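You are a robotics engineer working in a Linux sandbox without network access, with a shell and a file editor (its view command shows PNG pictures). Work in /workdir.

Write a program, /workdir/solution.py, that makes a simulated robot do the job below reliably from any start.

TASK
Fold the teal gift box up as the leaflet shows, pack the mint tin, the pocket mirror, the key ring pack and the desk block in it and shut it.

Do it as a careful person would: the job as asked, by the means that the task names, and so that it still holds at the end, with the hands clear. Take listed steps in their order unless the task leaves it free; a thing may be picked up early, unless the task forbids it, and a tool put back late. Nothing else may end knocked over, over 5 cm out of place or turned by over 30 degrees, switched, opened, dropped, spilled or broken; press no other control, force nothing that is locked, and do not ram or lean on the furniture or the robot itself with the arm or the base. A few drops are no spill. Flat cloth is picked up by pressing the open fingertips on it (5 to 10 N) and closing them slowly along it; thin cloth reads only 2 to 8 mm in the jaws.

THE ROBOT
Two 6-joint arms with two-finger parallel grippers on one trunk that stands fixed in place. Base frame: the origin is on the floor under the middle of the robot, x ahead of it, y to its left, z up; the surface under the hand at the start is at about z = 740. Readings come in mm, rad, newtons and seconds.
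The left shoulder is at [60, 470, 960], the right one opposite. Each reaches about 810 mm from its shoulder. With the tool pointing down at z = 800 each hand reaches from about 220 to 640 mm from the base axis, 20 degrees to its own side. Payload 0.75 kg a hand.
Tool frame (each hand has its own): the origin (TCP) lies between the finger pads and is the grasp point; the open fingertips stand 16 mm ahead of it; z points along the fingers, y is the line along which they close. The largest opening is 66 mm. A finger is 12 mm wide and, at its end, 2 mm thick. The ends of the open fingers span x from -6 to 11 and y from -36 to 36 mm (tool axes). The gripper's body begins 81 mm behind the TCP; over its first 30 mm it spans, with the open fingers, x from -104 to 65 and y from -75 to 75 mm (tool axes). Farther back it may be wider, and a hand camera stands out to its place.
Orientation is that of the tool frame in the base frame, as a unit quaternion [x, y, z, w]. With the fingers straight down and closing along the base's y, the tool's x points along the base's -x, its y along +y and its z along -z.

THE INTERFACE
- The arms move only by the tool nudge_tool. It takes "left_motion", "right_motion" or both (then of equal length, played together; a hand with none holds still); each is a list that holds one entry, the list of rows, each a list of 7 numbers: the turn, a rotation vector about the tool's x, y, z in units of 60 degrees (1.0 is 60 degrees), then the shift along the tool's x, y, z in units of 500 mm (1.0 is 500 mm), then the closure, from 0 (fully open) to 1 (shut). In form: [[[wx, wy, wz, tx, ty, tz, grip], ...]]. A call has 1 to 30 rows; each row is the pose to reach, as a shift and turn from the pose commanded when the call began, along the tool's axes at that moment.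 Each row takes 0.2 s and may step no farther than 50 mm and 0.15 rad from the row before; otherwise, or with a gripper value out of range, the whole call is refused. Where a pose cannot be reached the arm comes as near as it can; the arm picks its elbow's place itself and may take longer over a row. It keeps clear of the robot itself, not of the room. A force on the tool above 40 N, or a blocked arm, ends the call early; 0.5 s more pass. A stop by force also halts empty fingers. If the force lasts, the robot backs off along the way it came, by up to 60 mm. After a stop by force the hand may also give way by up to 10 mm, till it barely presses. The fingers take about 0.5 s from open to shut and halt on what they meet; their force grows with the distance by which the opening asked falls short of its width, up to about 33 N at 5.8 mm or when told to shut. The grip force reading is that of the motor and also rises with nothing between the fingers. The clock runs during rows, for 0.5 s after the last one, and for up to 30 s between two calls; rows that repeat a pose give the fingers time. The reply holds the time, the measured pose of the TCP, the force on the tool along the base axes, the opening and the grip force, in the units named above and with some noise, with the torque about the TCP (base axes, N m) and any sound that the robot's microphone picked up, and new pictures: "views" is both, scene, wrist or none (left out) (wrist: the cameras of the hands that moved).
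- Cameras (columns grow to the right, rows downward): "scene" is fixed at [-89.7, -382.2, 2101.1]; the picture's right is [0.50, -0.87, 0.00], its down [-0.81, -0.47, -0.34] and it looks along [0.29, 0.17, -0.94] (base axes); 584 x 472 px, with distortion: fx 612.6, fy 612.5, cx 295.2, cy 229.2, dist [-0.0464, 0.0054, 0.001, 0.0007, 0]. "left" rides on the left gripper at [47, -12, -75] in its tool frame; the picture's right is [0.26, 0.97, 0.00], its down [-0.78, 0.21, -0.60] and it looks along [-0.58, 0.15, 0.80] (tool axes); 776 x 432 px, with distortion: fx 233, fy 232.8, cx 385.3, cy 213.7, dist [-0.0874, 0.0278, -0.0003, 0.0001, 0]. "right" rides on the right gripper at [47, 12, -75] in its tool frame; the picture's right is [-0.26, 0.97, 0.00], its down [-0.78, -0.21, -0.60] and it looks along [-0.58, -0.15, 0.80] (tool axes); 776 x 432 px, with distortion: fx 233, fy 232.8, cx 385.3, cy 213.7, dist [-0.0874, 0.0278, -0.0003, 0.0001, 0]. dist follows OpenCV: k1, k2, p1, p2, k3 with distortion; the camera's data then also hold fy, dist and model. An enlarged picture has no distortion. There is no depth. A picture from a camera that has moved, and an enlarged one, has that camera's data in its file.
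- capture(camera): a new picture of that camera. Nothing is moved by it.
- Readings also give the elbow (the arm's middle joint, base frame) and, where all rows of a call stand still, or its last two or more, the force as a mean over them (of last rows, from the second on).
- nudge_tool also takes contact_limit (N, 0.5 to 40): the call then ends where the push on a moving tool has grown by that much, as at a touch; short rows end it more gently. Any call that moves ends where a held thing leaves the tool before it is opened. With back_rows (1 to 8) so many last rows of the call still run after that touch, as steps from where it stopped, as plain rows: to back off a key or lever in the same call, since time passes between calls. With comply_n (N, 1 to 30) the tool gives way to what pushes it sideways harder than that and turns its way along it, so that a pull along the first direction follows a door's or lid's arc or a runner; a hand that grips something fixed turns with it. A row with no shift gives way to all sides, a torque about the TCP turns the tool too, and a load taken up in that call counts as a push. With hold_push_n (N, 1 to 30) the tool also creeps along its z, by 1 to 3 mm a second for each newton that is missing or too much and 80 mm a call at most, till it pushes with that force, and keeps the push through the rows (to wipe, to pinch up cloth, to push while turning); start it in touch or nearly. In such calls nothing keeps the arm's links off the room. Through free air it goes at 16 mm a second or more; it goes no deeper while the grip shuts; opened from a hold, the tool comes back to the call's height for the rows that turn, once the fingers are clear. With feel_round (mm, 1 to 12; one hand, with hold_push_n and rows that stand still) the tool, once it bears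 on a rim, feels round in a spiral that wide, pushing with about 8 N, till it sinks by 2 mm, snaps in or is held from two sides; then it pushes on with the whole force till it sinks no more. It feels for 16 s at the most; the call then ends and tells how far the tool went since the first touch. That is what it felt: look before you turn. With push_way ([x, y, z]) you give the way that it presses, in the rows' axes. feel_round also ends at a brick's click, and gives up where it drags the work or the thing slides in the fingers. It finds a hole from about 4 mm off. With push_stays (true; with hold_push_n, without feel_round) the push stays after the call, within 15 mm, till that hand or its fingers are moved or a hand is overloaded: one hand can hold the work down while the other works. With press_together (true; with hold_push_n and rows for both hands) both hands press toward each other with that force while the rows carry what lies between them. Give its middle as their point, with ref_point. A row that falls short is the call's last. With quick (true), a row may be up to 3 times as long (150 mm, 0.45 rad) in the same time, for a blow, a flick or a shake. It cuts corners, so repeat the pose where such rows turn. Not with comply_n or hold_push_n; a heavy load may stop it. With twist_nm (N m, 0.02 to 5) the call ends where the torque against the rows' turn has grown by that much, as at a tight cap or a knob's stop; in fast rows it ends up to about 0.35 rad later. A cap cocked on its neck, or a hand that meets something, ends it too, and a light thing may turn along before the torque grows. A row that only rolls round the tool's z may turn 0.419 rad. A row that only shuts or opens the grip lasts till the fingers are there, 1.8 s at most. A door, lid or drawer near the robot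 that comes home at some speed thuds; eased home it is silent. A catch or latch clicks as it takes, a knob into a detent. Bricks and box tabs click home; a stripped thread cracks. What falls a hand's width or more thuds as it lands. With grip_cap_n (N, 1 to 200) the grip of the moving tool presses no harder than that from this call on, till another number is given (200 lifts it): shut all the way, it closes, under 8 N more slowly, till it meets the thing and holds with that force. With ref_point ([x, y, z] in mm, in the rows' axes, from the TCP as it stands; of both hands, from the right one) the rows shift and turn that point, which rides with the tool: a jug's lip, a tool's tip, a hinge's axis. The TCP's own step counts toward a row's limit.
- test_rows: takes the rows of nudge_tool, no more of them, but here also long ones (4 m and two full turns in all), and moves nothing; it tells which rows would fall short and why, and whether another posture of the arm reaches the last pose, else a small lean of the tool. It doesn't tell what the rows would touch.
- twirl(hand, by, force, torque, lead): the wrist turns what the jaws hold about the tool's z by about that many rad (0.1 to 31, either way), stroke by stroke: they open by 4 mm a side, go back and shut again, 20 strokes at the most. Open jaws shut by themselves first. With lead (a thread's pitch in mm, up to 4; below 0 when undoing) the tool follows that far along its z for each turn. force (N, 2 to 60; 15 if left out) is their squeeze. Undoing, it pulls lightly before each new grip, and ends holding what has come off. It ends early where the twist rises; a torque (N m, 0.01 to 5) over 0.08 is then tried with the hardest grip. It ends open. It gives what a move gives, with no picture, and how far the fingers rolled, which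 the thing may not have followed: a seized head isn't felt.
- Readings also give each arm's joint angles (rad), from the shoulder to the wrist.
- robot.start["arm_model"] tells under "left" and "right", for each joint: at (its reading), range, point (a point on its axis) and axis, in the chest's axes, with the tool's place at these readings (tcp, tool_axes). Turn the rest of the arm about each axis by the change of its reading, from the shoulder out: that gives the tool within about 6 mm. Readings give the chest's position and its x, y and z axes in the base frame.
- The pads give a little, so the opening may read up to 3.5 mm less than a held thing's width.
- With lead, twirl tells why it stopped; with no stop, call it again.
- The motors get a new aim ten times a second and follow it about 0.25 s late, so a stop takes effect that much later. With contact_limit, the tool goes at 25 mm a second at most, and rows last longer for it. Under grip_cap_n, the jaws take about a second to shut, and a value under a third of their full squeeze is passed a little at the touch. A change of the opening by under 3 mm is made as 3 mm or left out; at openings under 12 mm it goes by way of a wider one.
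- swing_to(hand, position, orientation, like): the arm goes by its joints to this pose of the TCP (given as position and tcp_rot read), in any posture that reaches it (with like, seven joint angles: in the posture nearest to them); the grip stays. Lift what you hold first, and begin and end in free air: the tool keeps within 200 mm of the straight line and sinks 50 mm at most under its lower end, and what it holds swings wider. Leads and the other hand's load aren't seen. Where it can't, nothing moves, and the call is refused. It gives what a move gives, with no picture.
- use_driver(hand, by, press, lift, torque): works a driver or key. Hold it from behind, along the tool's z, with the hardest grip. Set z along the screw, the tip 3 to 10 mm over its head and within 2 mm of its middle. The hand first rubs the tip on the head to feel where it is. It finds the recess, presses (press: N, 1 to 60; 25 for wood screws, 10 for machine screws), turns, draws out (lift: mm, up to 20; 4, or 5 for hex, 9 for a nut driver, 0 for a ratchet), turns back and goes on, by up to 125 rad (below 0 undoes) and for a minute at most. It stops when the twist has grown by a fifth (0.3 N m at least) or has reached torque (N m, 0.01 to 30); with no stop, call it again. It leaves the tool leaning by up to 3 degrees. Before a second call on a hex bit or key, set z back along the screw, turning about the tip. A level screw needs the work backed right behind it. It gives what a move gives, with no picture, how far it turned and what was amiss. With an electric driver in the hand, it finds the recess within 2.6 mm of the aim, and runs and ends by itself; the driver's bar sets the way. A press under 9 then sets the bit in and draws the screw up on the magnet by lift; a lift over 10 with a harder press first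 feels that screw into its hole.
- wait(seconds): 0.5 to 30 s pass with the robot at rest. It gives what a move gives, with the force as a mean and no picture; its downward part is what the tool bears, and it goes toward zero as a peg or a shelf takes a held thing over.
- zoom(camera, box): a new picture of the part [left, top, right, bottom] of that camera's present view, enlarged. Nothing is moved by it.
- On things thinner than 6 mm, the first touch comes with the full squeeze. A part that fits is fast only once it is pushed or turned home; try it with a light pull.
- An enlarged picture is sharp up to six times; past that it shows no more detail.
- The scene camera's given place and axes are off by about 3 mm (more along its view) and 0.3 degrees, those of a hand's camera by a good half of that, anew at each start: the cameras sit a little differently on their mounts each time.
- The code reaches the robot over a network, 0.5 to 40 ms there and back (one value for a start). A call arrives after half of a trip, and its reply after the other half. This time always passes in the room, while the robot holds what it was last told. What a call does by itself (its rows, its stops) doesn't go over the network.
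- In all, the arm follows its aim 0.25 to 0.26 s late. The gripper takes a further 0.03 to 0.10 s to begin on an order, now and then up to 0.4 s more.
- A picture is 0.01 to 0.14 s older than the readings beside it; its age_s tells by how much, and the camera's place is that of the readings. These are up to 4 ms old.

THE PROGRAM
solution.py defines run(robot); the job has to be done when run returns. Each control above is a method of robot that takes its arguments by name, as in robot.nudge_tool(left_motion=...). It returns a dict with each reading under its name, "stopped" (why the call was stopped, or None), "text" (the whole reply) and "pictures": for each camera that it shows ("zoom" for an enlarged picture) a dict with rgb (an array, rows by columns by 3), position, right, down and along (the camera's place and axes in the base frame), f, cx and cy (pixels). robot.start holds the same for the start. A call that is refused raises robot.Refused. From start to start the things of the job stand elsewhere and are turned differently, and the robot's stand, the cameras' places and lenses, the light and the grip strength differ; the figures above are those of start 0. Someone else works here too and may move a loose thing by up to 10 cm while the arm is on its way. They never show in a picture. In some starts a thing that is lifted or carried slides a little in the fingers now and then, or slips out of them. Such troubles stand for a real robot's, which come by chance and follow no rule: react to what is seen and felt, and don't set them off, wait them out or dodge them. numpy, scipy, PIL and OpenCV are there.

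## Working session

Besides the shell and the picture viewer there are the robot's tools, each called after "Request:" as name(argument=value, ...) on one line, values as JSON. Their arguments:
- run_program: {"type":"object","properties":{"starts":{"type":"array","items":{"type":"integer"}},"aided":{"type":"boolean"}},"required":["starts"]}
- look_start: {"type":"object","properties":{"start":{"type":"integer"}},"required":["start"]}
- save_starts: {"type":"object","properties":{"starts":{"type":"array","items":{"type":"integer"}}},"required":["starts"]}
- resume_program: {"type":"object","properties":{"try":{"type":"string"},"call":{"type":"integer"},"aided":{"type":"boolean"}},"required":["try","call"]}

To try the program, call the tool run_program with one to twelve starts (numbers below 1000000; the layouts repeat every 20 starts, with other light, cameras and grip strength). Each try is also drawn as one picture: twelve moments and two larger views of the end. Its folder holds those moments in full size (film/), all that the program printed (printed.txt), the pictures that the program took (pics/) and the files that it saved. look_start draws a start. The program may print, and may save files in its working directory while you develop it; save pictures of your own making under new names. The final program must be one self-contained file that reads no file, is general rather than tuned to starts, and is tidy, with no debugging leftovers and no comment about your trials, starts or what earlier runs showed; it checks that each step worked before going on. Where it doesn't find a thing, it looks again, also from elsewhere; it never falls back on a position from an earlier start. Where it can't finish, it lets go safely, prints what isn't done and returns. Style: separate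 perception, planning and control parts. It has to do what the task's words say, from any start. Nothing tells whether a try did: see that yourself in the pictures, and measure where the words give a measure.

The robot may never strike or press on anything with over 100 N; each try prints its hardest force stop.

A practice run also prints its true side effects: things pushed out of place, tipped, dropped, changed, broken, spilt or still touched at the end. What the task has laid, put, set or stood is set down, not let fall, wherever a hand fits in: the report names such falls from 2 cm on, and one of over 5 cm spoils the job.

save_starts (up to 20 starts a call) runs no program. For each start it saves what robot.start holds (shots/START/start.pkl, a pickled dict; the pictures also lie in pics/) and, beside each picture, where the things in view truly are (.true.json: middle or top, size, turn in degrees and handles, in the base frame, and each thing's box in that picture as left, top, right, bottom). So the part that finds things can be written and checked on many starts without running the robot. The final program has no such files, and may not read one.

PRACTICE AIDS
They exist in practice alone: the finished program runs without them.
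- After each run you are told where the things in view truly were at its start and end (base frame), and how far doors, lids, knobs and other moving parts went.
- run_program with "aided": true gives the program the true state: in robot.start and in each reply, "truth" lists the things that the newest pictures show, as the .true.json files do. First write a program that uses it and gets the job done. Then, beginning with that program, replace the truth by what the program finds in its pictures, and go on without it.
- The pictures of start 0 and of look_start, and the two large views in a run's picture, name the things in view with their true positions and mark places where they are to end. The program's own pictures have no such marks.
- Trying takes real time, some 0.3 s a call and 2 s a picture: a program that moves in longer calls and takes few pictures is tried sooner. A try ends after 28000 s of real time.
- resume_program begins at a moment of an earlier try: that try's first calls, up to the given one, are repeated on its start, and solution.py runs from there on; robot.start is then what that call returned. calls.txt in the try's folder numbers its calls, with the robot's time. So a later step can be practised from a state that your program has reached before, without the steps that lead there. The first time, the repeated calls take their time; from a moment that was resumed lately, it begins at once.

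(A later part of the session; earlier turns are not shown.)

```bash
cd /workdir && cat src/50_control.py; cat dev/harness.py; cat dev/x1.py; cat dev/l.sh
```

```text
# ============================================================================
# Control
# ============================================================================

class Stopped(Exception):
    """A motion could not be planned or ended before its last row."""


class Chain:
    """Kinematics of one arm, from the model that the robot reports."""
    JOINTS = [0, 1, 3, 4, 5, 6]

    def __init__(self, model, chest):
        def column(key):
            return np.array(model[key], float)[self.JOINTS]

        self.rest, self.limits = column('at'), column('range')
        self.points = column('point') + chest
        self.axes = np.array([unit(axis) for axis in column('axis')])
        tool = Rotation.from_matrix(np.array(model['tool_axes']).T).as_matrix()
        self.tool = pose(np.array(model['tcp']) + chest, tool)

    def links(self, joints):
        """The tool's pose, and a point on each joint's axis with that axis."""
        frame, points, axes = np.eye(4), [], []
        for point, axis, angle in zip(self.points, self.axes, joints - self.rest):
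            points.append(frame[:3, :3] @ point + frame[:3, 3])
            axes.append(frame[:3, :3] @ axis)
            frame = frame @ about(point, from_rotvec(axis * angle))
        return frame @ self.tool, np.array(points), np.array(axes)

    def forward(self, joints):
        return self.links(joints)[0]

    def jacobian(self, joints):
        tool, points, axes = self.links(joints)
        return tool, np.vstack([np.cross(axes, tool[:3, 3] - points).T, axes.T])

    def weight_torques(self, joints):
        tool, points, axes = self.links(joints)
        masses = ((0.8, (points[1] + points[2]) / 2, 2),
                  (0.7, (points[2] + points[4]) / 2, 3),
                  (0.9, 0.55 * points[4] + 0.45 * tool[:3, 3] - 8 * tool[:3, 0], 6))
        torques = np.zeros(6)
        for mass, centre, carriers in masses:
            moments = np.cross(centre - points, -9.81e-3 * mass * UP)
            torques[:carriers] += (axes * moments).sum(1)[:carriers]
        return torques

    def inverse(self, goal, joints):
        """The joint angles near the given ones that reach a pose, or None."""
        scale = np.array([1, 1, 1, 200, 200, 200.0])
        for _ in range(60):
            tool, jacobian = self.jacobian(joints)
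            swing = to_rotvec(goal[:3, :3] @ tool[:3, :3].T)
            error = np.r_[goal[:3, 3] - tool[:3, 3], swing] * scale
            if norm(error) < 0.05:
                return joints
            jacobian *= scale[:, None]
            change = np.linalg.solve(jacobian.T @ jacobian + 100 * np.eye(6), jacobian.T @ error)
            joints = np.clip(joints + change * min(1, 0.4 / np.abs(change).max()), *self.limits.T)
        return None

    def posture(self, goal):
        """The elbow-up joint angles that reach a pose, or None."""
        azimuth = math.radians(heading(goal[:3, 3] - self.points[0]))
        yaw = math.radians(heading(np.cross(goal[:3, 1], UP)))
        roll = np.clip((azimuth - yaw + math.pi) % math.tau - math.pi, -2.9, 2.9)
        sense = self.axes[0, 2]
        return self.inverse(goal, np.array([sense * azimuth, 0.4, 1.3, 0, 1.5, sense * roll]))


class Hand:
    """One arm: turns wanted poses and pushes into poses to command.

    The joints are soft and have friction, so each command leads its aim by the
    friction lag, the sag under the arm's weight and the give under the push.
    """
    LAG = np.radians([0.28, 0.75, 0.45, 0.22, 0.22, 0.4])
    SAG = np.radians([0, 0.19, 0.11, 0, 0, 0])
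    GIVE = np.radians([0.55, 0.2, 0.25, 0.57, 0.57, 1.0])

    def __init__(self, side, start):
        self.side = side
        self.chain = Chain(start['arm_model'][side], np.array(start['chest position']))
        self.offsets = np.zeros(6)
        self.mount = np.eye(4)
        self.read(start)
        self.opening = self.width
        self.forget_command()

    def read(self, reply):
        rotation = Rotation.from_quat(reply[self.side + '_tcp_rot']).as_matrix()
        self.reading = pose(reply[self.side + '_position'], rotation)
        coarse = np.array(reply[self.side + '_joint angles'])[Chain.JOINTS]
        fine = self.chain.inverse(self.reading, coarse)
        self.joints = coarse if fine is None else fine
        self.width = reply[self.side + '_grip_width']
        self.force = np.array(reply[self.side + '_force'])
        self.squeeze = reply[self.side + '_gripper_force']

    def forget_command(self):
        """After a stop the robot's command is the pose that it reads."""
        self.command, self.aim = self.reading, self.joints
        self.lead, self.give, self.relief, self.bias, self.wrench = np.zeros((5, 6))

    @property
    def tool(self):
        return self.chain.forward(self.joints + self.offsets)

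    @property
    def aimed_tool(self):
        return self.chain.forward(self.aim + self.offsets)

    @property
    def miss(self):
        """How far the tool stands from where it is aimed."""
        return (self.tool - self.aimed_tool)[:3, 3]

    def posture(self, goal):
        joints = self.chain.posture(goal)
        if joints is None:
            raise Stopped(f'the {self.side} hand cannot reach {goal[:3, 3].round()}')
        return joints - self.offsets

    def aim_at(self, joints, wrench):
        """Under a firm press the lead is kept from adding to the motors' downward force."""
        levers = self.chain.jacobian(joints)[1].T * [1e-3, 1e-3, 1e-3, 1, 1, 1]
        compliance = self.GIVE[:, None] * levers
        give = compliance @ wrench
        travel = joints + give - self.aim - self.give
        self.lead = np.clip(self.lead + travel / math.radians(0.15), -1, 1)
        rise = np.linalg.lstsq(compliance, self.lead * self.LAG, rcond=1e-4)[0][2]
        self.relief = -compliance[:, 2] * rise * np.interp(-wrench[2], [14, 22], [0, 1])
        self.aim, self.give, self.wrench = joints, give, wrench
        return self.row()

    def row(self):
        sag = self.SAG * self.chain.weight_torques(self.aim)
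        joints = self.aim + self.give + self.relief + self.lead * self.LAG - sag + self.bias
        return self.chain.forward(joints), self.opening

    def rows_needed(self, step, pace):
        distance, angle = gap(self.aimed_tool, step.tool)
        push = norm(step.wrench[:3] - self.wrench[:3])
        return max(step.rows, math.ceil(max(distance / pace, angle * 300 / pace, push / 8) - 1e-3))

    def rows_to(self, step, count):
        start, wrench, opening = self.aimed_tool, self.wrench, self.opening
        rows = []
        for share in np.arange(1, count + 1) / count:
            joints = self.chain.inverse(blend(start, step.tool, share), self.aim + self.offsets)
            if joints is None:
                raise Stopped(f'the {self.side} hand cannot reach {step.tool[:3, 3].round()}')
            if step.opening is not None:
                self.opening = opening + (step.opening - opening) * share
            rows.append(self.aim_at(joints - self.offsets, wrench + (step.wrench - wrench) * share))
        return rows

    def rows_by_joints(self, goal):
        start, end = self.aim, self.posture(goal)
        distance, angle = gap(self.aimed_tool, goal)
        count = math.ceil(max(distance / 38, angle / 0.12, np.abs(end - start).max() / 0.13, 1))
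        return [self.aim_at(start + (end - start) * share, np.zeros(6))
                for share in np.arange(1, count + 1) / count]

    def trim_row(self):
        """A row that takes out what the joints still miss of their aim."""
        error = self.aim - self.joints
        off = np.abs(error) > np.radians([0.1, 0.1, 0.12, 0.25, 0.25, 0.4])
        engaged = np.abs(self.lead) > 0.99
        short = engaged & (np.sign(error) == np.sign(self.lead))
        self.bias = self.bias + off * error * np.where(short, 0.8, 0.5 * engaged)
        self.lead = np.where(off & ~short, np.sign(error), self.lead)
        return self.row()


class Rig:
    """Both arms and the cameras behind the robot's interface."""

    def __init__(self, robot):
        self.robot = robot
        self.hands = {side: Hand(side, robot.start) for side in ('left', 'right')}
        self.clicks = 0

    def note(self, reply):
        self.clicks += sum(line.count('click') for line in re.findall('heard.*', reply['text']))
        for hand in self.hands.values():
            if hand.side + '_position' in reply:
                hand.read(reply)
        return reply

    def move(self, pace=30, **plans):
        """Play lists of steps, given under 'left' and 'right', at up to pace mm a row."""
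        options = {key: plans.pop(key) for key in list(plans) if key not in self.hands}
        before = {side: dict(vars(self.hands[side])) for side in plans}
        rows = {side: [] for side in plans}
        try:
            for steps in zip(*plans.values()):
                moves = [(self.hands[side], step) for side, step in zip(plans, steps)]
                count = max(hand.rows_needed(step, pace) for hand, step in moves)
                for hand, step in moves:
                    rows[hand.side] += hand.rows_to(step, count)
        except Stopped:
            for side, state in before.items():
                vars(self.hands[side]).update(state)
            raise
        self.send(rows, **options)

    def send(self, rows, loaded=False, **options):
        """Play rows. Unless loaded, go on where the robot stops because the grip has eased."""
        while any(rows.values()):
            rows = self.split_long_rows(rows)
            motions = {}
            for side, track in rows.items():
                hand = self.hands[side]
                motions[side + '_motion'] = [[self.encode(inv(hand.command) @ tool, opening)
                                              for tool, opening in track[:30]]]
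                hand.command = track[:30][-1][0]
            reply = self.note(self.robot.nudge_tool(**motions, **options))
            eased = re.search(r'row (\d+).*left the tool', reply['stopped'] or '')
            if eased and not loaded:
                for side in rows:
                    self.hands[side].command = self.hands[side].reading
                played = int(eased[1])
                rows = {side: track[played:] or track[-1:] for side, track in rows.items()}
            elif reply['stopped'] or 'out of reach' in reply['text']:
                for side in rows:
                    self.hands[side].forget_command()
                raise Stopped(reply['stopped'] or 'out of reach')
            else:
                rows = {side: track[30:] for side, track in rows.items()}

    def split_long_rows(self, rows):
        last = {side: self.hands[side].command for side in rows}
        result = {side: [] for side in rows}
        for together in zip(*rows.values()):
            gaps = [gap(last[side], tool) for side, (tool, _) in zip(rows, together)]
            count = max(1, math.ceil(max(max(d / 49, a / 0.148) for d, a in gaps)))
            for side, (tool, opening) in zip(rows, together):
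                result[side] += [(blend(last[side], tool, (i + 1) / count), opening)
                                 for i in range(count)]
                last[side] = tool
        return result

    @staticmethod
    def encode(change, opening):
        row = np.r_[to_rotvec(change[:3, :3]) / (math.pi / 3), change[:3, 3] / 500,
                    np.clip(1 - opening / MAX_OPENING, 0, 1)]
        return [float(value) for value in row]

    def travel(self, side, goal, opening=None, height=TRAVEL_HEIGHT, **options):
        """Go to a pose through free air, by way of the given height over the table."""
        hand = self.hands[side]
        rows, start = [], hand.aimed_tool
        hand.posture(goal)
        far = norm((goal - start)[:2, 3]) > 40 or gap(start, goal)[1] > 0.35
        if far and start[2, 3] < TABLE + height - 5:
            step = Step(shifted(start, UP * (TABLE + height - start[2, 3])))
            rows += hand.rows_to(step, hand.rows_needed(step, 35))
        if opening is not None:
            hand.opening = opening
        if far and goal[2, 3] < TABLE + height - 5:
            rows += hand.rows_by_joints(shifted(goal, UP * (TABLE + height - goal[2, 3])))
        rows += hand.rows_by_joints(goal)
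        self.send({side: rows + rows[-1:] * 2}, **options)
        if gap(hand.tool, goal)[0] > 8:
            self.anchor(side)

    def anchor(self, side):
        """Make the robot's command equal the one that is kept here (in free air)."""
        hand = self.hands[side]
        hand.bias, kept = np.zeros(6), hand.command
        hand.command = hand.row()[0]
        try:
            self.note(self.robot.swing_to(
                hand=side, position=hand.command[:3, 3].tolist(),
                orientation=Rotation.from_matrix(hand.command[:3, :3]).as_quat().tolist(),
                like=np.insert(hand.aim, 2, 0).tolist()))
        except self.robot.Refused:
            hand.command = kept

    def trim(self, side):
        self.send({side: [self.hands[side].trim_row()]})

    def touch(self, side, steps):
        """Play steps that end in a light press; return how much higher than planned the work lies."""
        self.move(**{side: steps})
        return (self.hands[side].miss[2] - 0.3) * UP

    def wait(self, seconds):
        self.note(self.robot.wait(seconds=seconds))

    def hand_picture(self, side):
        """A picture from a hand's camera, and that camera's nominal pose on the tool."""
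        picture = self.note(self.robot.capture(camera=side))['pictures'][side]
        return picture, inv(self.hands[side].reading) @ camera_pose(picture)

    def scene_picture(self, window):
        reply = self.robot.zoom(camera='scene', box=[int(round(edge)) for edge in window])
        return self.note(reply)['pictures']['zoom']

# ---------------------------------------------------------------- dev harness
import glob, os, pickle, time, traceback
cv2.setNumThreads(1)
np.set_printoptions(precision=1, suppress=True, linewidth=170)
_LOG = open('out.txt', 'w')
def log(*a): print(*a, file=_LOG, flush=True)
def V(v, p=1): return '[' + ' '.join('%.*f' % (p, x) for x in np.ravel(v)) + ']'
class Proxy:
    def __init__(s, robot): s.r = robot; s.start = robot.start; s.n = 0; s.t = robot.start['time_s']; s.truth = {}; s.Refused = getattr(robot, 'Refused', KeyError)
    def __getattr__(s, name):
        def call(**k):
            r = getattr(s.r, name)(**k); s.n += 1; s.t = r.get('time_s', s.t)
            if r.get('pictures'): s.truth.update({tname(t): t for t in r.get('truth') or []})
            t = [l[:130] for l in r.get('text', '').splitlines() if not l.startswith(('left_', 'right_', 'time_s', 'chest')) and len(l) > 3 and 'joints allow' not in l and 'stops so far' not in l and 'picture' not in l and '.png' not in l]
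            if t and not r.get('pictures'): log('  TEXT', s.n, t)
            return r
        return call
def tname(t): return t['name'].replace('teal gift box', '').strip()
def short(n): return ''.join(w[0] for w in n.split())
def anc(n):
    p = PANELS[n].parent
    return [] if p in (None, 'base') else [p] + anc(p)
def truth_box(box, T):
    box = Box(box.frame, box.angles)
    for n in FOLDS:
        if n in T: box.angles[n] = T[n]['now']
    if '' in T: box.frame = table_pose(*T['']['centre'][:2], T['']['yaw'])
    if 'lid' in T and 'back wall' not in T:
        d = apply(inv(box.frame), T['lid']['pivot']) - PANELS['back wall'].crease
        a = math.degrees(math.asin(np.clip(d[2] / 51.7, -1, 1))); box.angles['back wall'] = a if a < 55 else math.degrees(math.acos(np.clip(d[1] / 51.7, -1, 1)))
    x0 = np.r_[box.frame[:2, 3], heading(box.frame[:3, 0])]
    def res(x):
        b = Box(table_pose(*x), box.angles); F = b.panel_frames(); r = list((x - x0) * .001)
        if '' in T: r += list(x[:2] - T['']['centre'][:2]) + [wrap(x[2] - T['']['yaw'])]
        for n in ('left side', 'right side', 'front wall', 'back wall'):
            if n in T:
                p = PANELS[n]; ax = b.direction(np.cross(p.outward, UP)); d = np.array(T[n]['pivot']) - apply(b.frame, p.crease)
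                r += list((d - ax * (d @ ax) * n.endswith('side'))[:2])
        return r
    box.frame = table_pose(*least_squares(res, x0, loss='soft_l1').x)
    return box
def xyz(F): return np.r_[F[:2, 3], heading(F[:3, 0]) % 360]
def pack_view(v):
    p = dict(v.picture); p['rgb'] = cv2.imencode('.jpg', p['rgb'], [1, 97])[1]
    return p, v.eye, tuple(v.slack[[0, 3]])
_track = track
def track(box, views, searches):
    fit = _track(box, views, searches)
    if len(views) > 1: track.last = (box, views, searches, fit)
    return fit
_look = Job.look
def dev_look(self, side, *searches):
    R = self.rig.robot; R.truth = {}
    try: return _look(self, side, *searches)
    finally:
        box, views, searches, fit = track.last; tb = truth_box(self.box, R.truth); A = self.box.angles
        pickle.dump(dict(prior=(box.frame, box.angles), views=[pack_view(v) for v in views], searches=searches, truth=(tb.frame, tb.angles), seen=[n for n in R.truth if n in PANELS], side=side), open('look_%04d.pkl' % R.n, 'wb'))
        unk = [n for o in searches for n in o[0]]; d = xyz(self.box.frame) - xyz(tb.frame)
        txt = ' '.join('%s=%.0f%s' % (short(n), A[n], '(%.0f!)' % tb.angles[n] if abs(A[n] - tb.angles[n]) > 2.5 else '') for n in FOLDS if n in unk and abs(A[n]) + abs(tb.angles[n]) > 1 or abs(A[n] - tb.angles[n]) > 4)
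        log('t%.0f c%d %s' % (R.t, R.n, side[0]), V(xyz(self.box.frame), 0), 'e' + V(d), 'z%.1f' % (fit.eyes[0] - views[0].eye)[2, 3], fit.matches, txt)
Job.look = dev_look
_guard = Job.guard
@contextlib.contextmanager
def dev_guard(self, *sides):
    with _guard(self, *sides):
        try: yield
        except Stopped as e:
            log('  STOP c%d' % self.rig.robot.n, [f.name for f in traceback.extract_tb(e.__traceback__)][1:4], str(e)[:60]); raise
Job.guard = dev_guard
_send = Rig.send
_TR = open('trace.txt', 'w')
def dev_send(self, rows, **k):
    n0 = self.robot.n
    try: _send(self, rows, **k)
    finally:
        st = [f.name for f in traceback.extract_stack()[:-1] if f.name not in ('move', '<module>', 'run', 'dev_look', 'dev_move', 'w')][-2:]
        print('c%d' % self.robot.n, '/'.join(st), *['%s e%s F%s w%.1f s%.0f' % (s[0], V((h.tool - h.aimed_tool)[:3, 3]), V(h.force, 0), h.width, h.squeeze) for s, h in self.hands.items() if s in rows], file=_TR, flush=True)
Rig.send = dev_send
_hv = Job.hand_view
def dev_hand_view(self, side):
    v = _hv(self, side); R = self.rig.robot
    if traceback.extract_stack()[-2].name != 'look' or traceback.extract_stack()[-4].name == 'pack':
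        pickle.dump(dict(view=pack_view(v), truth={n: R.truth[n] for n in R.truth if n in ITEMS}, box=self.box.frame, by=traceback.extract_stack()[-2].name), open('item_%04d.pkl' % R.n, 'wb'))
    return v
Job.hand_view = dev_hand_view
def sight_text(n, s):
    t = _R.truth.get(n); sp = ITEMS[n].spin
    return '%s %.2f ' % (n[:4], s.score) + (V([s.x - t['centre'][0], s.y - t['centre'][1], (s.yaw - t['yaw'] + sp / 2) % sp - sp / 2], 0) if t else V(s[1:], 0))
_fi, _fn = find_items, find_item_near
def find_items(*a):
    F = _fi(*a); log('  c%d survey' % _R.n, *[sight_text(n, s) for n, s in F.items()]); return F
def find_item_near(view, name, *a, **k):
    s = _fn(view, name, *a, **k); log('  c%d near' % _R.n, sight_text(name, s)); return s
_ip = Job.is_packed
def dev_is_packed(self, name, view):
    x = _ip(self, name, view); s = item_candidates([view], name, self.box.point(*ITEMS[name].slot), 14, 1.0)[0]; t = _R.truth.get(name)
    print('   packed?', name[:4], '%.2f' % s.score, V(apply(inv(self.box.frame), [s.x, s.y, 0])[:2], 0), 'true', V(apply(inv(truth_box(self.box, _R.truth).frame), t['centre']), 0) if t else '', file=_LOG, end='\n' if name == list(ITEMS)[-1] else '')
    return x
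Job.is_packed = dev_is_packed
_cal = calibrate
def calibrate(chains, S, c):
    arms, sc = _cal(chains, S, c); pickle.dump((S, c, {k: vars(v) for k, v in chains.items()}) if 0 else ([tuple(s) for s in S], c, {k: vars(v) for k, v in chains.items()}), open('cal.pkl', 'wb'))
    E = np.array([(chains[s.side].forward(s.joints + arms[s.side][0]) @ s.mount @ arms[s.side][1] - sc @ s.eye)[:3, 3] for s in S])
    calibrate.text = 'cal n=%d ' % len(S) + ' '.join(k[0] + V(np.degrees(a[0])) + V(a[1][:3, 3]) for k, a in arms.items()) + ' scene' + V(apply(sc, c) - c) + ' res' + V(E.std(0))
    return arms, sc
def ckpt(job, name):
    R = job.rig.robot
    d = {k: v for k, v in vars(job).items() if k not in ('rig', 'hands', 'box', 'scene', 'sights')}
    H = {s: ({k: v for k, v in vars(h).items() if k != 'chain'}, vars(h.chain)) for s, h in job.hands.items()}
    pickle.dump(dict(job=d, hands=H, box=vars(job.box), t=R.t, n=R.n, scene=job.scene.picture, new=1), open(f'ck_{name}.pkl', 'wb')); log('CKPT', name, 'call', R.n, 't %.0f' % R.t, 'wall %.0f cpu %.0f' % (time.time() - T0, time.process_time()))
def load(job, d, R):
    job.settled = LOCKED if d['box']['angles']['front wall'] > 82 else {}; vars(job).update(d['job']); job.rig = Rig.__new__(Rig); job.rig.robot = R; job.rig.clicks = 0; job.rig.hands = job.hands = {}
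    for s, (v, c) in d['hands'].items():
        h = job.hands[s] = Hand.__new__(Hand); vars(h).update(v); h.chain = Chain.__new__(Chain); vars(h.chain).update(c)
    job.box = Box(None); vars(job.box).update(d['box']); job.box.angles.update(job.settled); R.n = d['n']; job.scene = View(d['scene'], camera_pose(d['scene'])); job.sights = {}
def begin(robot):
    global _R
    R = _R = Proxy(robot)
    if robot.start['time_s'] == 0: return Job(R), None
    for f in ([DRY] if 'DRY' in globals() else sorted(glob.glob('/workdir/runs/*/ck_*.pkl'))[::-1]):
        d = pickle.load(open(f, 'rb'))
        if 'new' in d and ('DRY' in globals() or abs(d['t'] - R.t) < 2.5 and all(np.allclose(d['hands'][s][0]['reading'][:3, 3], robot.start[s + '_position'], atol=.6) for s in ('left', 'right'))):
            job = Job.__new__(Job); load(job, d, R); log('resumed', f); return job, os.path.basename(f)[3:-4]
    raise RuntimeError('no checkpoint')
def stages(job): return [f for _, f in job.steps()]
def run(robot):
    global T0
    T0 = time.time(); job, done = begin(robot); S = stages(job); names = [f.__name__ for f in S]
    try:
        for f in S[names.index(done) + 1 if done in names else 0:]:
            f()
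            if f.__name__ == 'find_blank': log(getattr(calibrate, 'text', ''))
            ckpt(job, f.__name__)
        log('DONE')
    except Exception as e:
        log('FAILED', e if isinstance(e, GiveUp) else traceback.format_exc()[-700:])
        if 'DRY' in globals(): raise
    log('end wall %.0f' % (time.time() - T0))

def peek(job, tag, names=('front wall', 'wall top', 'inner wall', 'left side', 'right side', 'left front ear', 'right front ear'), side=None):
    if 'DRY' in globals(): return
    R = job.rig.robot; R.truth = {}
    job.scene_view()
    if side: job.rig.hand_picture(side)
    T = R.truth; tb = truth_box(job.box, T)
    log('   c%d %s' % (R.n, tag), *['%s=%.0f' % (short(n), tb.angles[n]) for n in names if n in T or n == 'back wall'], V(T['']['centre'] + [T['']['yaw'] % 360], 0) if '' in T else '', *['%s e%s F%.0f' % (s[0], V(h.miss, 0), h.force[2]) for s, h in job.hands.items()])
def after(name, f):
    o = getattr(Job, name)
    def w(j, *a, **k):
        x = o(j, *a, **k); f(j, x, *a); return x
    w.__name__ = name; setattr(Job, name, w)
LIDN = ('back wall', 'lid', 'lid flap')
_move = Rig.move
def dev_move(self, *a, **k):
    _move(self, *a, **k)
    by = traceback.extract_stack()[-2].name
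    if by in ('sweep_shut', 'raise_lid'): peek(_J, by[:5], LIDN)
Rig.move = dev_move
def stages(job):
    global _J
    _J = job
    return [f for _, f in job.steps()]
#!/bin/bash
# l.sh run_dir from_ckpt [to_ckpt] : compact log
sed -n "/CKPT $2/,/CKPT ${3:-zzz}/p" /workdir/runs/$1/out.txt | grep -v "TEXT.*stopped in row" | sed "s/stopped in row/row/; s/'//g; s/the force on the tool pas.*/FORCE/; s/ lfe=9[01]//; s/ rfe=9[01]//" | cut -c1-${W:-150}
```

Request:
run_program(starts=[0,1,3,4,6,7,9,10,13,17], aided=true)

```text
start 0: the program ran to its end; ended at 802 s after 413 calls; force stops 0; side effects: none; picture: runs/064_start0/film.png
truly, at the start (base frame, mm): teal gift box middle [296.0, -215.0, 741.0], turned -175.0 degrees; mint tin middle [404.0, 89.0, 752.0], turned 54.0 degrees; teal gift box inside top [296.0, -217.0, 743.0], turned -175.0 degrees; pocket mirror middle [372.0, 216.0, 752.0], turned 71.0 degrees; key ring pack middle [323.0, 151.0, 752.0], turned 48.0 degrees; desk block middle [453.0, 151.0, 752.0], turned 47.0 degrees; teal gift box front wall middle [285.0, -89.0, 741.0], turned to -0.0 degrees (shut 90.0, open 0.0); teal gift box wall top middle [283.0, -60.0, 741.0], turned to -0.0 degrees (shut 90.0, open 0.0); order tray middle [388.0, 152.0, 744.0], turned 51.0 degrees; teal gift box left front ear middle [406.0, -77.0, 741.0], turned to -0.0 degrees (shut 90.0, open 0.0); teal gift box inner wall middle [280.0, -33.0, 741.0], turned to 0.0 degrees (shut 90.0, open 0.0); teal gift box left side middle [417.0, -204.0, 741.0], turned to 0.0 degrees (shut 90.0, open 0.0); teal gift box right front ear middle [164.0, -99.0, 741.0], turned to -0.0 degrees (shut 90.0, open 0.0); teal gift box right side middle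 [175.0, -226.0, 741.0], turned to 0.0 degrees (shut 90.0, open 0.0); teal gift box back wall middle [307.0, -341.0, 741.0], turned to -0.0 degrees (shut 90.0, open 0.0); teal gift box left back ear middle [428.0, -330.0, 741.0], turned to 0.0 degrees (shut 90.0, open 0.0)
truly, at the end (base frame, mm): teal gift box middle [326.0, -252.0, 742.0], turned 180.0 degrees; mint tin middle [404.0, 89.0, 752.0], turned 54.0 degrees; teal gift box inside top [326.0, -253.0, 743.0], turned 180.0 degrees; pocket mirror middle [372.0, 216.0, 752.0], turned 71.0 degrees; key ring pack middle [323.0, 151.0, 752.0], turned 48.0 degrees; desk block middle [453.0, 151.0, 752.0], turned 47.0 degrees; teal gift box inner wall middle [328.0, -69.0, 742.0], turned to -0.2 degrees (shut 90.0, open 0.0); teal gift box wall top middle [327.0, -96.0, 742.0], turned to 0.3 degrees (shut 90.0, open 0.0); teal gift box front wall middle [327.0, -125.0, 742.0], turned to -0.0 degrees (shut 90.0, open 0.0); teal gift box left front ear middle [396.0, -149.0, 768.0], turned to 79.5 degrees (shut 90.0, open 0.0); teal gift box right front ear middle [259.0, -151.0, 768.0], turned to 86.4 degrees (shut 90.0, open 0.0); teal gift box left side middle [424.0, -252.0, 767.0], turned to 87.3 degrees (shut 90.0, open 0.0); teal gift box right side middle [229.0, -251.0, 767.0], turned to 87.6 degrees (shut 90.0, open 0.0); order tray middle [388.0, 152.0, 744.0], turned 51.0 degrees; white printed t-shirt middle [436.0, 415.0, 764.0], its own corners (two of the hem, then the upper outer ends) [[429.0, 445.0, 741.0], [417.0, 423.0, 741.0], [460.0, 366.0, 741.0], [356.0, 431.0, 747.0]], the middle of its top edge [497.0, 416.0, 750.0], 23% lying open; teal gift box left back ear middle [397.0, -359.0,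 768.0], turned to 71.1 degrees (shut 90.0, open 0.0)
truly, parts that move: teal gift box front wall turns from 90 (shut) to 0 (open) degrees: -0 at the start, -0.7 to 0.5 on the way, -0 at the end; teal gift box wall top turns from 90 (shut) to 0 (open) degrees: -0 at the start, -0.1 to 13.4 on the way, 0.3 at the end; teal gift box left front ear turns from 90 (shut) to 0 (open) degrees: -0 at the start, -50 to 138.1 on the way, 79.5 at the end; teal gift box inner wall turns from 90 (shut) to 0 (open) degrees: 0 at the start, -0.6 to 13.9 on the way, -0.2 at the end; teal gift box left side turns from 90 (shut) to 0 (open) degrees: 0 at the start, 0 to 152.4 on the way, 87.3 at the end; teal gift box right front ear turns from 90 (shut) to 0 (open) degrees: -0 at the start, -57.8 to 150.1 on the way, 86.4 at the end; teal gift box right side turns from 90 (shut) to 0 (open) degrees: 0 at the start, 0 to 154.3 on the way, 87.6 at the end; teal gift box back wall turns from 90 (shut) to 0 (open) degrees: -0 at the start, -0 to 1.2 on the way, -0 at the end

start 1: the program ran to its end; ended at 567 s after 262 calls; force stops 1, the hardest at 40 N; side effects: none; picture: runs/064_start1/film.png
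truly, at the start (base frame, mm): teal gift box middle [315.0, -196.0, 741.0], turned 167.0 degrees; mint tin middle [298.0, 160.0, 752.0], turned -87.0 degrees; teal gift box inside top [315.0, -198.0, 743.0], turned 167.0 degrees; pocket mirror middle [402.0, 80.0, 752.0], turned -70.0 degrees; key ring pack middle [400.0, 162.0, 752.0], turned -93.0 degrees; desk block middle [298.0, 80.0, 752.0], turned -94.0 degrees; order tray middle [350.0, 120.0, 744.0], turned -90.0 degrees; teal gift box left side middle [434.0, -223.0, 741.0], turned to 0.0 degrees (shut 90.0, open 0.0); teal gift box front wall middle [344.0, -72.0, 741.0], turned to -0.0 degrees (shut 90.0, open 0.0); teal gift box left front ear middle [462.0, -99.0, 741.0], turned to -0.0 degrees (shut 90.0, open 0.0); teal gift box inner wall middle [356.0, -18.0, 741.0], turned to 0.0 degrees (shut 90.0, open 0.0); teal gift box wall top middle [350.0, -45.0, 741.0], turned to -0.0 degrees (shut 90.0, open 0.0); gift box leaflet middle [620.0, -191.0, 873.0], turned -89.0 degrees; teal gift box back wall middle [287.0, -320.0, 741.0], turned to -0.0 degrees (shut 90.0, open 0.0); teal gift box left back ear middle [405.0, -346.0, 741.0], turned to 0.0 degrees (shut 90.0, open 0.0); teal gift box right side middle [197.0, -169.0, 741.0], turned to 0.0 degrees (shut 90.0, open 0.0)
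truly, at the end (base frame, mm): teal gift box middle [395.0, -218.0, 742.0], turned 173.0 degrees; mint tin middle [298.0, 160.0, 752.0], turned -87.0 degrees; teal gift box inside top [394.0, -219.0, 743.0], turned 173.0 degrees; pocket mirror middle [402.0, 80.0, 752.0], turned -70.0 degrees; key ring pack middle [400.0, 162.0, 752.0], turned -93.0 degrees; desk block middle [298.0, 80.0, 752.0], turned -94.0 degrees; teal gift box right front ear middle [292.0, -78.0, 754.0], turned to -0.1 degrees (shut 90.0, open 0.0); teal gift box right side middle [277.0, -204.0, 754.0], turned to 29.7 degrees (shut 90.0, open 0.0); teal gift box front wall middle [409.0, -92.0, 742.0], turned to 0.6 degrees (shut 90.0, open 0.0); teal gift box wall top middle [412.0, -64.0, 742.0], turned to 0.3 degrees (shut 90.0, open 0.0); teal gift box inner wall middle [416.0, -36.0, 743.0], turned to 0.1 degrees (shut 90.0, open 0.0); teal gift box left side middle [490.0, -229.0, 767.0], turned to 91.9 degrees (shut 90.0, open 0.0); teal gift box left front ear middle [511.0, -103.0, 767.0], turned to -12.9 degrees (shut 90.0, open 0.0); teal gift box right back ear middle [263.0, -330.0, 754.0], turned to 0.2 degrees (shut 90.0, open 0.0); teal gift box back wall middle [380.0, -344.0, 741.0], turned to -0.0 degrees (shut 90.0, open 0.0); white printed t-shirt middle [436.0, 416.0, 764.0], its own corners (two of the hem, then the upper outer ends) [[429.0, 445.0, 741.0], [417.0, 423.0, 741.0], [459.0, 366.0, 741.0], [356.0, 432.0, 747.0]], the middle of its top edge [497.0, 416.0, 750.0], 23% lying open
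truly, parts that move: teal gift box left side turns from 90 (shut) to 0 (open) degrees: 0 at the start, 0 to 156.4 on the way, 91.9 at the end; teal gift box front wall turns from 90 (shut) to 0 (open) degrees: -0 at the start, -0 to 2.3 on the way, 0.6 at the end; teal gift box left front ear turns from 90 (shut) to 0 (open) degrees: -0 at the start, -63.9 to -0 on the way, -12.9 at the end; teal gift box inner wall turns from 90 (shut) to 0 (open) degrees: 0 at the start, 0 to 0.2 on the way, 0.1 at the end; teal gift box wall top turns from 90 (shut) to 0 (open) degrees: -0 at the start, -0.1 to 0.4 on the way, 0.3 at the end; teal gift box back wall turns from 90 (shut) to 0 (open) degrees: -0 at the start, -0.2 to 1.8 on the way, -0 at the end; teal gift box left back ear turns from 90 (shut) to 0 (open) degrees: 0 at the start, -63.8 to 0 on the way, -33.4 at the end; teal gift box right side turns from 90 (shut) to 0 (open) degrees: 0 at the start, 0 to 124.5 on the way, 29.7 at the end

start 3: the program ran to its end; ended at 1215 s after 659 calls; force stops 17, the hardest at 49 N; side effects: none; picture: runs/064_start3/film.png
truly, at the start (base frame, mm): teal gift box middle [319.0, -169.0, 741.0], turned 170.0 degrees; mint tin middle [349.0, 263.0, 752.0], turned -100.0 degrees; teal gift box inside top [318.0, -171.0, 743.0], turned 170.0 degrees; pocket mirror middle [431.0, 161.0, 752.0], turned -83.0 degrees; key ring pack middle [448.0, 241.0, 752.0], turned -106.0 degrees; desk block middle [330.0, 185.0, 752.0], turned -107.0 degrees; teal gift box front wall middle [340.0, -44.0, 741.0], turned to -0.0 degrees (shut 90.0, open 0.0); teal gift box wall top middle [345.0, -16.0, 741.0], turned to -0.0 degrees (shut 90.0, open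 0.0); teal gift box inner wall middle [349.0, 11.0, 741.0], turned to 0.0 degrees (shut 90.0, open 0.0); teal gift box left front ear middle [460.0, -64.0, 741.0], turned to -0.0 degrees (shut 90.0, open 0.0); teal gift box right front ear middle [220.0, -23.0, 741.0], turned to -0.0 degrees (shut 90.0, open 0.0); teal gift box left side middle [439.0, -189.0, 741.0], turned to 0.0 degrees (shut 90.0, open 0.0); teal gift box right side middle [199.0, -149.0, 741.0], turned to 0.0 degrees (shut 90.0, open 0.0); order tray middle [390.0, 212.0, 744.0], turned -103.0 degrees; teal gift box back wall middle [297.0, -294.0, 741.0], turned to -0.0 degrees (shut 90.0, open 0.0); gift box leaflet middle [619.0, -211.0, 873.0], turned -88.0 degrees
truly, at the end (base frame, mm): teal gift box middle [404.0, -147.0, 742.0], turned 180.0 degrees; mint tin middle [349.0, 263.0, 752.0], turned -100.0 degrees; teal gift box inside top [404.0, -149.0, 743.0], turned 180.0 degrees; pocket mirror middle [431.0, 161.0, 752.0], turned -83.0 degrees; key ring pack middle [448.0, 241.0, 752.0], turned -106.0 degrees; desk block middle [330.0, 185.0, 752.0], turned -107.0 degrees; teal gift box lid flap middle [404.0, -499.0, 761.0], turned to 69.7 degrees (shut 90.0, open 0.0); teal gift box lid middle [404.0, -395.0, 741.0], turned to -0.0 degrees (shut 90.0, open 0.0); teal gift box right lid wing middle [313.0, -399.0, 761.0], turned to 94.7 degrees (shut 90.0, open 0.0); teal gift box left lid wing middle [494.0, -399.0, 761.0], turned to 95.5 degrees (shut 90.0, open 0.0); teal gift box back wall middle [404.0, -274.0, 741.0], turned to -0.0 degrees (shut 90.0, open 0.0); teal gift box right back ear middle [334.0, -253.0, 767.0], turned to 73.3 degrees (shut 90.0, open 0.0); teal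 gift box left back ear middle [474.0, -254.0, 767.0], turned to 71.9 degrees (shut 90.0, open 0.0); order tray middle [390.0, 212.0, 744.0], turned -103.0 degrees; white printed t-shirt middle [436.0, 465.0, 764.0], its own corners (two of the hem, then the upper outer ends) [[429.0, 495.0, 741.0], [417.0, 473.0, 741.0], [460.0, 416.0, 741.0], [356.0, 481.0, 747.0]], the middle of its top edge [497.0, 466.0, 750.0], 23% lying open; gift box leaflet middle [624.0, -210.0, 873.0], turned -89.0 degrees
truly, parts that move: teal gift box front wall turns from 90 (shut) to 0 (open) degrees: -0 at the start, -0.1 to 90.6 on the way, 89.4 at the end; teal gift box wall top turns from 90 (shut) to 0 (open) degrees: -0 at the start, -0.4 to 91.6 on the way, 89.6 at the end; teal gift box inner wall turns from 90 (shut) to 0 (open) degrees: 0 at the start, 0 to 123.2 on the way, 89.5 at the end; teal gift box left front ear turns from 90 (shut) to 0 (open) degrees: -0 at the start, -49 to 137 on the way, 89.6 at the end; teal gift box right front ear turns from 90 (shut) to 0 (open) degrees: -0 at the start, -44.5 to 145.9 on the way, 89.6 at the end; teal gift box left side turns from 90 (shut) to 0 (open) degrees: 0 at the start, 0 to 152 on the way, 89.2 at the end; teal gift box right side turns from 90 (shut) to 0 (open) degrees: 0 at the start, 0 to 150.6 on the way, 89.3 at the end; teal gift box back wall turns from 90 (shut) to 0 (open) degrees: -0 at the start, -1.5 to 0.2 on the way, -0 at the end

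start 4: the program ran to its end; ended at 1549 s after 727 calls; force stops 0; side effects: none; picture: runs/064_start4/film.png
truly, at the start (base frame, mm): teal gift box middle [328.0, -100.0, 741.0], turned 165.0 degrees; mint tin middle [298.0, 260.0, 752.0], turned -87.0 degrees; teal gift box inside top [328.0, -102.0, 743.0], turned 165.0 degrees; pocket mirror middle [402.0, 180.0, 752.0], turned -70.0 degrees; key ring pack middle [400.0, 262.0, 752.0], turned -93.0 degrees; desk block middle [298.0, 180.0, 752.0], turned -94.0 degrees; order tray middle [350.0, 220.0, 744.0], turned -90.0 degrees; white printed t-shirt middle [436.0, 515.0, 764.0], its own corners (two of the hem, then the upper outer ends) [[429.0, 545.0, 741.0], [417.0, 523.0, 741.0], [460.0, 466.0, 741.0], [356.0, 531.0, 747.0]], the middle of its top edge [497.0, 516.0, 750.0], 23% lying open; teal gift box right side middle [211.0, -69.0, 741.0], turned to 0.0 degrees (shut 90.0, open 0.0); teal gift box front wall middle [361.0, 22.0, 741.0], turned to -0.0 degrees (shut 90.0, open 0.0); teal gift box right front ear middle [243.0, 54.0, 741.0], turned to -0.0 degrees (shut 90.0, open 0.0); teal gift box wall top middle [368.0, 50.0, 741.0], turned to -0.0 degrees (shut 90.0, open 0.0); teal gift box inner wall middle [375.0, 77.0, 741.0], turned to 0.0 degrees (shut 90.0, open 0.0); teal gift box back wall middle [296.0, -223.0, 741.0], turned to -0.0 degrees (shut 90.0, open 0.0); teal gift box right back ear middle [179.0, -191.0, 741.0], turned to 0.0 degrees (shut 90.0, open 0.0); teal gift box left side middle [446.0, -131.0, 741.0], turned to 0.0 degrees (shut 90.0, open 0.0)
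truly, at the end (base frame, mm): teal gift box middle [334.0, -128.0, 741.0], turned -168.0 degrees; teal gift box inside top [334.0, -129.0, 743.0], turned -168.0 degrees; teal gift box back wall middle [355.0, -227.0, 767.0], turned to 89.5 degrees (shut 90.0, open 0.0); order tray middle [350.0, 220.0, 744.0], turned -90.0 degrees; teal gift box lid middle [335.0, -133.0, 788.0], turned to 92.5 degrees (shut 90.0, open 0.0); teal gift box right lid wing middle [246.0, -149.0, 768.0], turned to 94.1 degrees (shut 90.0, open 0.0); teal gift box right side middle [239.0, -148.0, 767.0], turned to 89.8 degrees (shut 90.0, open 0.0); white printed t-shirt middle [436.0, 515.0, 764.0], its own corners (two of the hem, then the upper outer ends) [[429.0, 545.0, 741.0], [417.0, 523.0, 741.0], [460.0, 466.0, 741.0], [356.0, 531.0, 747.0]], the middle of its top edge [497.0, 516.0, 750.0], 23% lying open; teal gift box left lid wing middle [423.0, -112.0, 768.0], turned to 94.6 degrees (shut 90.0, open 0.0); teal gift box left side middle [428.0, -108.0, 767.0], turned to 89.6 degrees (shut 90.0, open 0.0); teal gift box wall top middle [313.0, -31.0, 792.0], turned to 89.3 degrees (shut 90.0, open 0.0); teal gift box right front ear middle [248.0, -45.0, 767.0], turned to 89.6 degrees (shut 90.0, open 0.0); teal gift box lid flap middle [315.0, -39.0, 764.0], turned to 87.6 degrees (shut 90.0, open 0.0); teal gift box inner wall middle [314.0, -35.0, 767.0], turned to 89.9 degrees (shut 90.0, open 0.0); teal gift box front wall middle [313.0, -28.0, 767.0], turned to 89.4 degrees (shut 90.0, open 0.0); gift box leaflet middle [674.0, -112.0, 873.0], turned -79.0 degrees
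truly, parts that move: teal gift box right side turns from 90 (shut) to 0 (open) degrees: 0 at the start, 0 to 151.3 on the way, 89.8 at the end; teal gift box front wall turns from 90 (shut) to 0 (open) degrees: -0 at the start, -0.1 to 90.6 on the way, 89.4 at the end; teal gift box right front ear turns from 90 (shut) to 0 (open) degrees: -0 at the start, -39.9 to 146.6 on the way, 89.6 at the end; teal gift box wall top turns from 90 (shut) to 0 (open) degrees: -0 at the start, -0.1 to 91.7 on the way, 89.3 at the end; teal gift box inner wall turns from 90 (shut) to 0 (open) degrees: 0 at the start, 0 to 127.4 on the way, 89.9 at the end; teal gift box back wall turns from 90 (shut) to 0 (open) degrees: -0 at the start, -0.6 to 90.8 on the way, 89.5 at the end; teal gift box right back ear turns from 90 (shut) to 0 (open) degrees: 0 at the start, -40.4 to 172 on the way, 100.2 at the end; teal gift box left side turns from 90 (shut) to 0 (open) degrees: 0 at the start, 0 to 158.1 on the way, 89.6 at the end

start 6: the program ran to its end; ended at 1548 s after 753 calls; force stops 4, the hardest at 42 N; side effects: none; picture: runs/064_start6/film.png
truly, at the start (base frame, mm): teal gift box middle [385.0, -257.0, 741.0], turned 156.0 degrees; mint tin middle [374.0, 165.0, 752.0], turned -60.0 degrees; teal gift box inside top [385.0, -259.0, 743.0], turned 156.0 degrees; pocket mirror middle [503.0, 141.0, 752.0], turned -43.0 degrees; key ring pack middle [464.0, 213.0, 752.0], turned -66.0 degrees; desk block middle [410.0, 94.0, 752.0], turned -67.0 degrees; teal gift box front wall middle [436.0, -141.0, 741.0], turned to -0.0 degrees (shut 90.0, open 0.0); order tray middle [438.0, 153.0, 744.0], turned -63.0 degrees; teal gift box left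 side middle [497.0, -306.0, 741.0], turned to 0.0 degrees (shut 90.0, open 0.0); teal gift box wall top middle [448.0, -115.0, 741.0], turned to -0.0 degrees (shut 90.0, open 0.0); teal gift box left front ear middle [548.0, -189.0, 741.0], turned to -0.0 degrees (shut 90.0, open 0.0); teal gift box inner wall middle [459.0, -90.0, 741.0], turned to 0.0 degrees (shut 90.0, open 0.0); teal gift box right side middle [274.0, -209.0, 741.0], turned to 0.0 degrees (shut 90.0, open 0.0); teal gift box right front ear middle [325.0, -92.0, 741.0], turned to -0.0 degrees (shut 90.0, open 0.0); teal gift box back wall middle [334.0, -374.0, 741.0], turned to -0.0 degrees (shut 90.0, open 0.0); teal gift box left back ear middle [446.0, -422.0, 741.0], turned to 0.0 degrees (shut 90.0, open 0.0)
truly, at the end (base frame, mm): teal gift box middle [326.0, -128.0, 741.0], turned -171.0 degrees; teal gift box inside top [327.0, -129.0, 743.0], turned -171.0 degrees; teal gift box back wall middle [343.0, -228.0, 767.0], turned to 89.8 degrees (shut 90.0, open 0.0); teal gift box lid middle [327.0, -133.0, 788.0], turned to 92.2 degrees (shut 90.0, open 0.0); teal gift box right lid wing middle [237.0, -145.0, 768.0], turned to 92.2 degrees (shut 90.0, open 0.0); teal gift box right side middle [231.0, -143.0, 767.0], turned to 89.8 degrees (shut 90.0, open 0.0); white printed t-shirt middle [486.0, 415.0, 764.0], its own corners (two of the hem, then the upper outer ends) [[479.0, 445.0, 741.0], [467.0, 423.0, 741.0], [510.0, 366.0, 741.0], [406.0, 431.0, 747.0]], the middle of its top edge [547.0, 416.0, 750.0], 23% lying open; order tray middle [443.0, 148.0, 744.0], turned -63.0 degrees; teal gift box left lid wing middle [418.0, -115.0, 768.0], turned to 88.6 degrees (shut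 90.0, open 0.0); teal gift box left side middle [422.0, -112.0, 767.0], turned to 89.6 degrees (shut 90.0, open 0.0); teal gift box wall top middle [311.0, -31.0, 792.0], turned to 82.9 degrees (shut 90.0, open 0.0); teal gift box right front ear middle [244.0, -42.0, 767.0], turned to 89.6 degrees (shut 90.0, open 0.0); teal gift box lid flap middle [312.0, -38.0, 764.0], turned to 88.0 degrees (shut 90.0, open 0.0); teal gift box inner wall middle [311.0, -34.0, 768.0], turned to 96.3 degrees (shut 90.0, open 0.0); teal gift box front wall middle [310.0, -27.0, 767.0], turned to 89.5 degrees (shut 90.0, open 0.0); gift box leaflet middle [713.0, -259.0, 873.0], turned -89.0 degrees
truly, parts that move: teal gift box front wall turns from 90 (shut) to 0 (open) degrees: -0 at the start, -0.1 to 90.6 on the way, 89.5 at the end; teal gift box left side turns from 90 (shut) to 0 (open) degrees: 0 at the start, 0 to 152.3 on the way, 89.6 at the end; teal gift box wall top turns from 90 (shut) to 0 (open) degrees: -0 at the start, -0.1 to 84.8 on the way, 82.9 at the end; teal gift box left front ear turns from 90 (shut) to 0 (open) degrees: -0 at the start, -50.4 to 137.9 on the way, 89.6 at the end; teal gift box inner wall turns from 90 (shut) to 0 (open) degrees: 0 at the start, 0 to 122.2 on the way, 96.3 at the end; teal gift box right side turns from 90 (shut) to 0 (open) degrees: 0 at the start, 0 to 158.7 on the way, 89.8 at the end; teal gift box right front ear turns from 90 (shut) to 0 (open) degrees: -0 at the start, -71.6 to 146 on the way, 89.6 at the end; teal gift box back wall turns from 90 (shut) to 0 (open) degrees: -0 at the start, -0.9 to 90.9 on the way, 89.8 at the end

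start 7: the program ran to its end; ended at 1366 s after 678 calls; force stops 0; side effects: none; picture: runs/064_start7/film.png
truly, at the start (base frame, mm): teal gift box middle [307.0, -256.0, 741.0], turned 175.0 degrees; mint tin middle [449.0, 175.0, 752.0], turned 139.0 degrees; teal gift box inside top [307.0, -258.0, 743.0], turned 175.0 degrees; pocket mirror middle [319.0, 155.0, 752.0], turned 156.0 degrees; key ring pack middle [380.0, 100.0, 752.0], turned 133.0 degrees; desk block middle [391.0, 230.0, 752.0], turned 132.0 degrees; teal gift box left side middle [428.0, -267.0, 741.0], turned to 0.0 degrees (shut 90.0, open 0.0); teal gift box front wall middle [319.0, -130.0, 741.0], turned to -0.0 degrees (shut 90.0, open 0.0); teal gift box left front ear middle [440.0, -140.0, 741.0], turned to -0.0 degrees (shut 90.0, open 0.0); teal gift box wall top middle [321.0, -102.0, 741.0], turned to -0.0 degrees (shut 90.0, open 0.0); order tray middle [384.0, 165.0, 744.0], turned 136.0 degrees; teal gift box inner wall middle [324.0, -74.0, 741.0], turned to 0.0 degrees (shut 90.0, open 0.0); teal gift box right side middle [186.0, -245.0, 741.0], turned to 0.0 degrees (shut 90.0, open 0.0); teal gift box back wall middle [296.0, -383.0, 741.0], turned to -0.0 degrees (shut 90.0, open 0.0); teal gift box right front ear middle [198.0, -118.0, 741.0], turned to -0.0 degrees (shut 90.0, open 0.0); teal gift box left back ear middle [417.0, -393.0, 741.0], turned to 0.0 degrees (shut 90.0, open 0.0)
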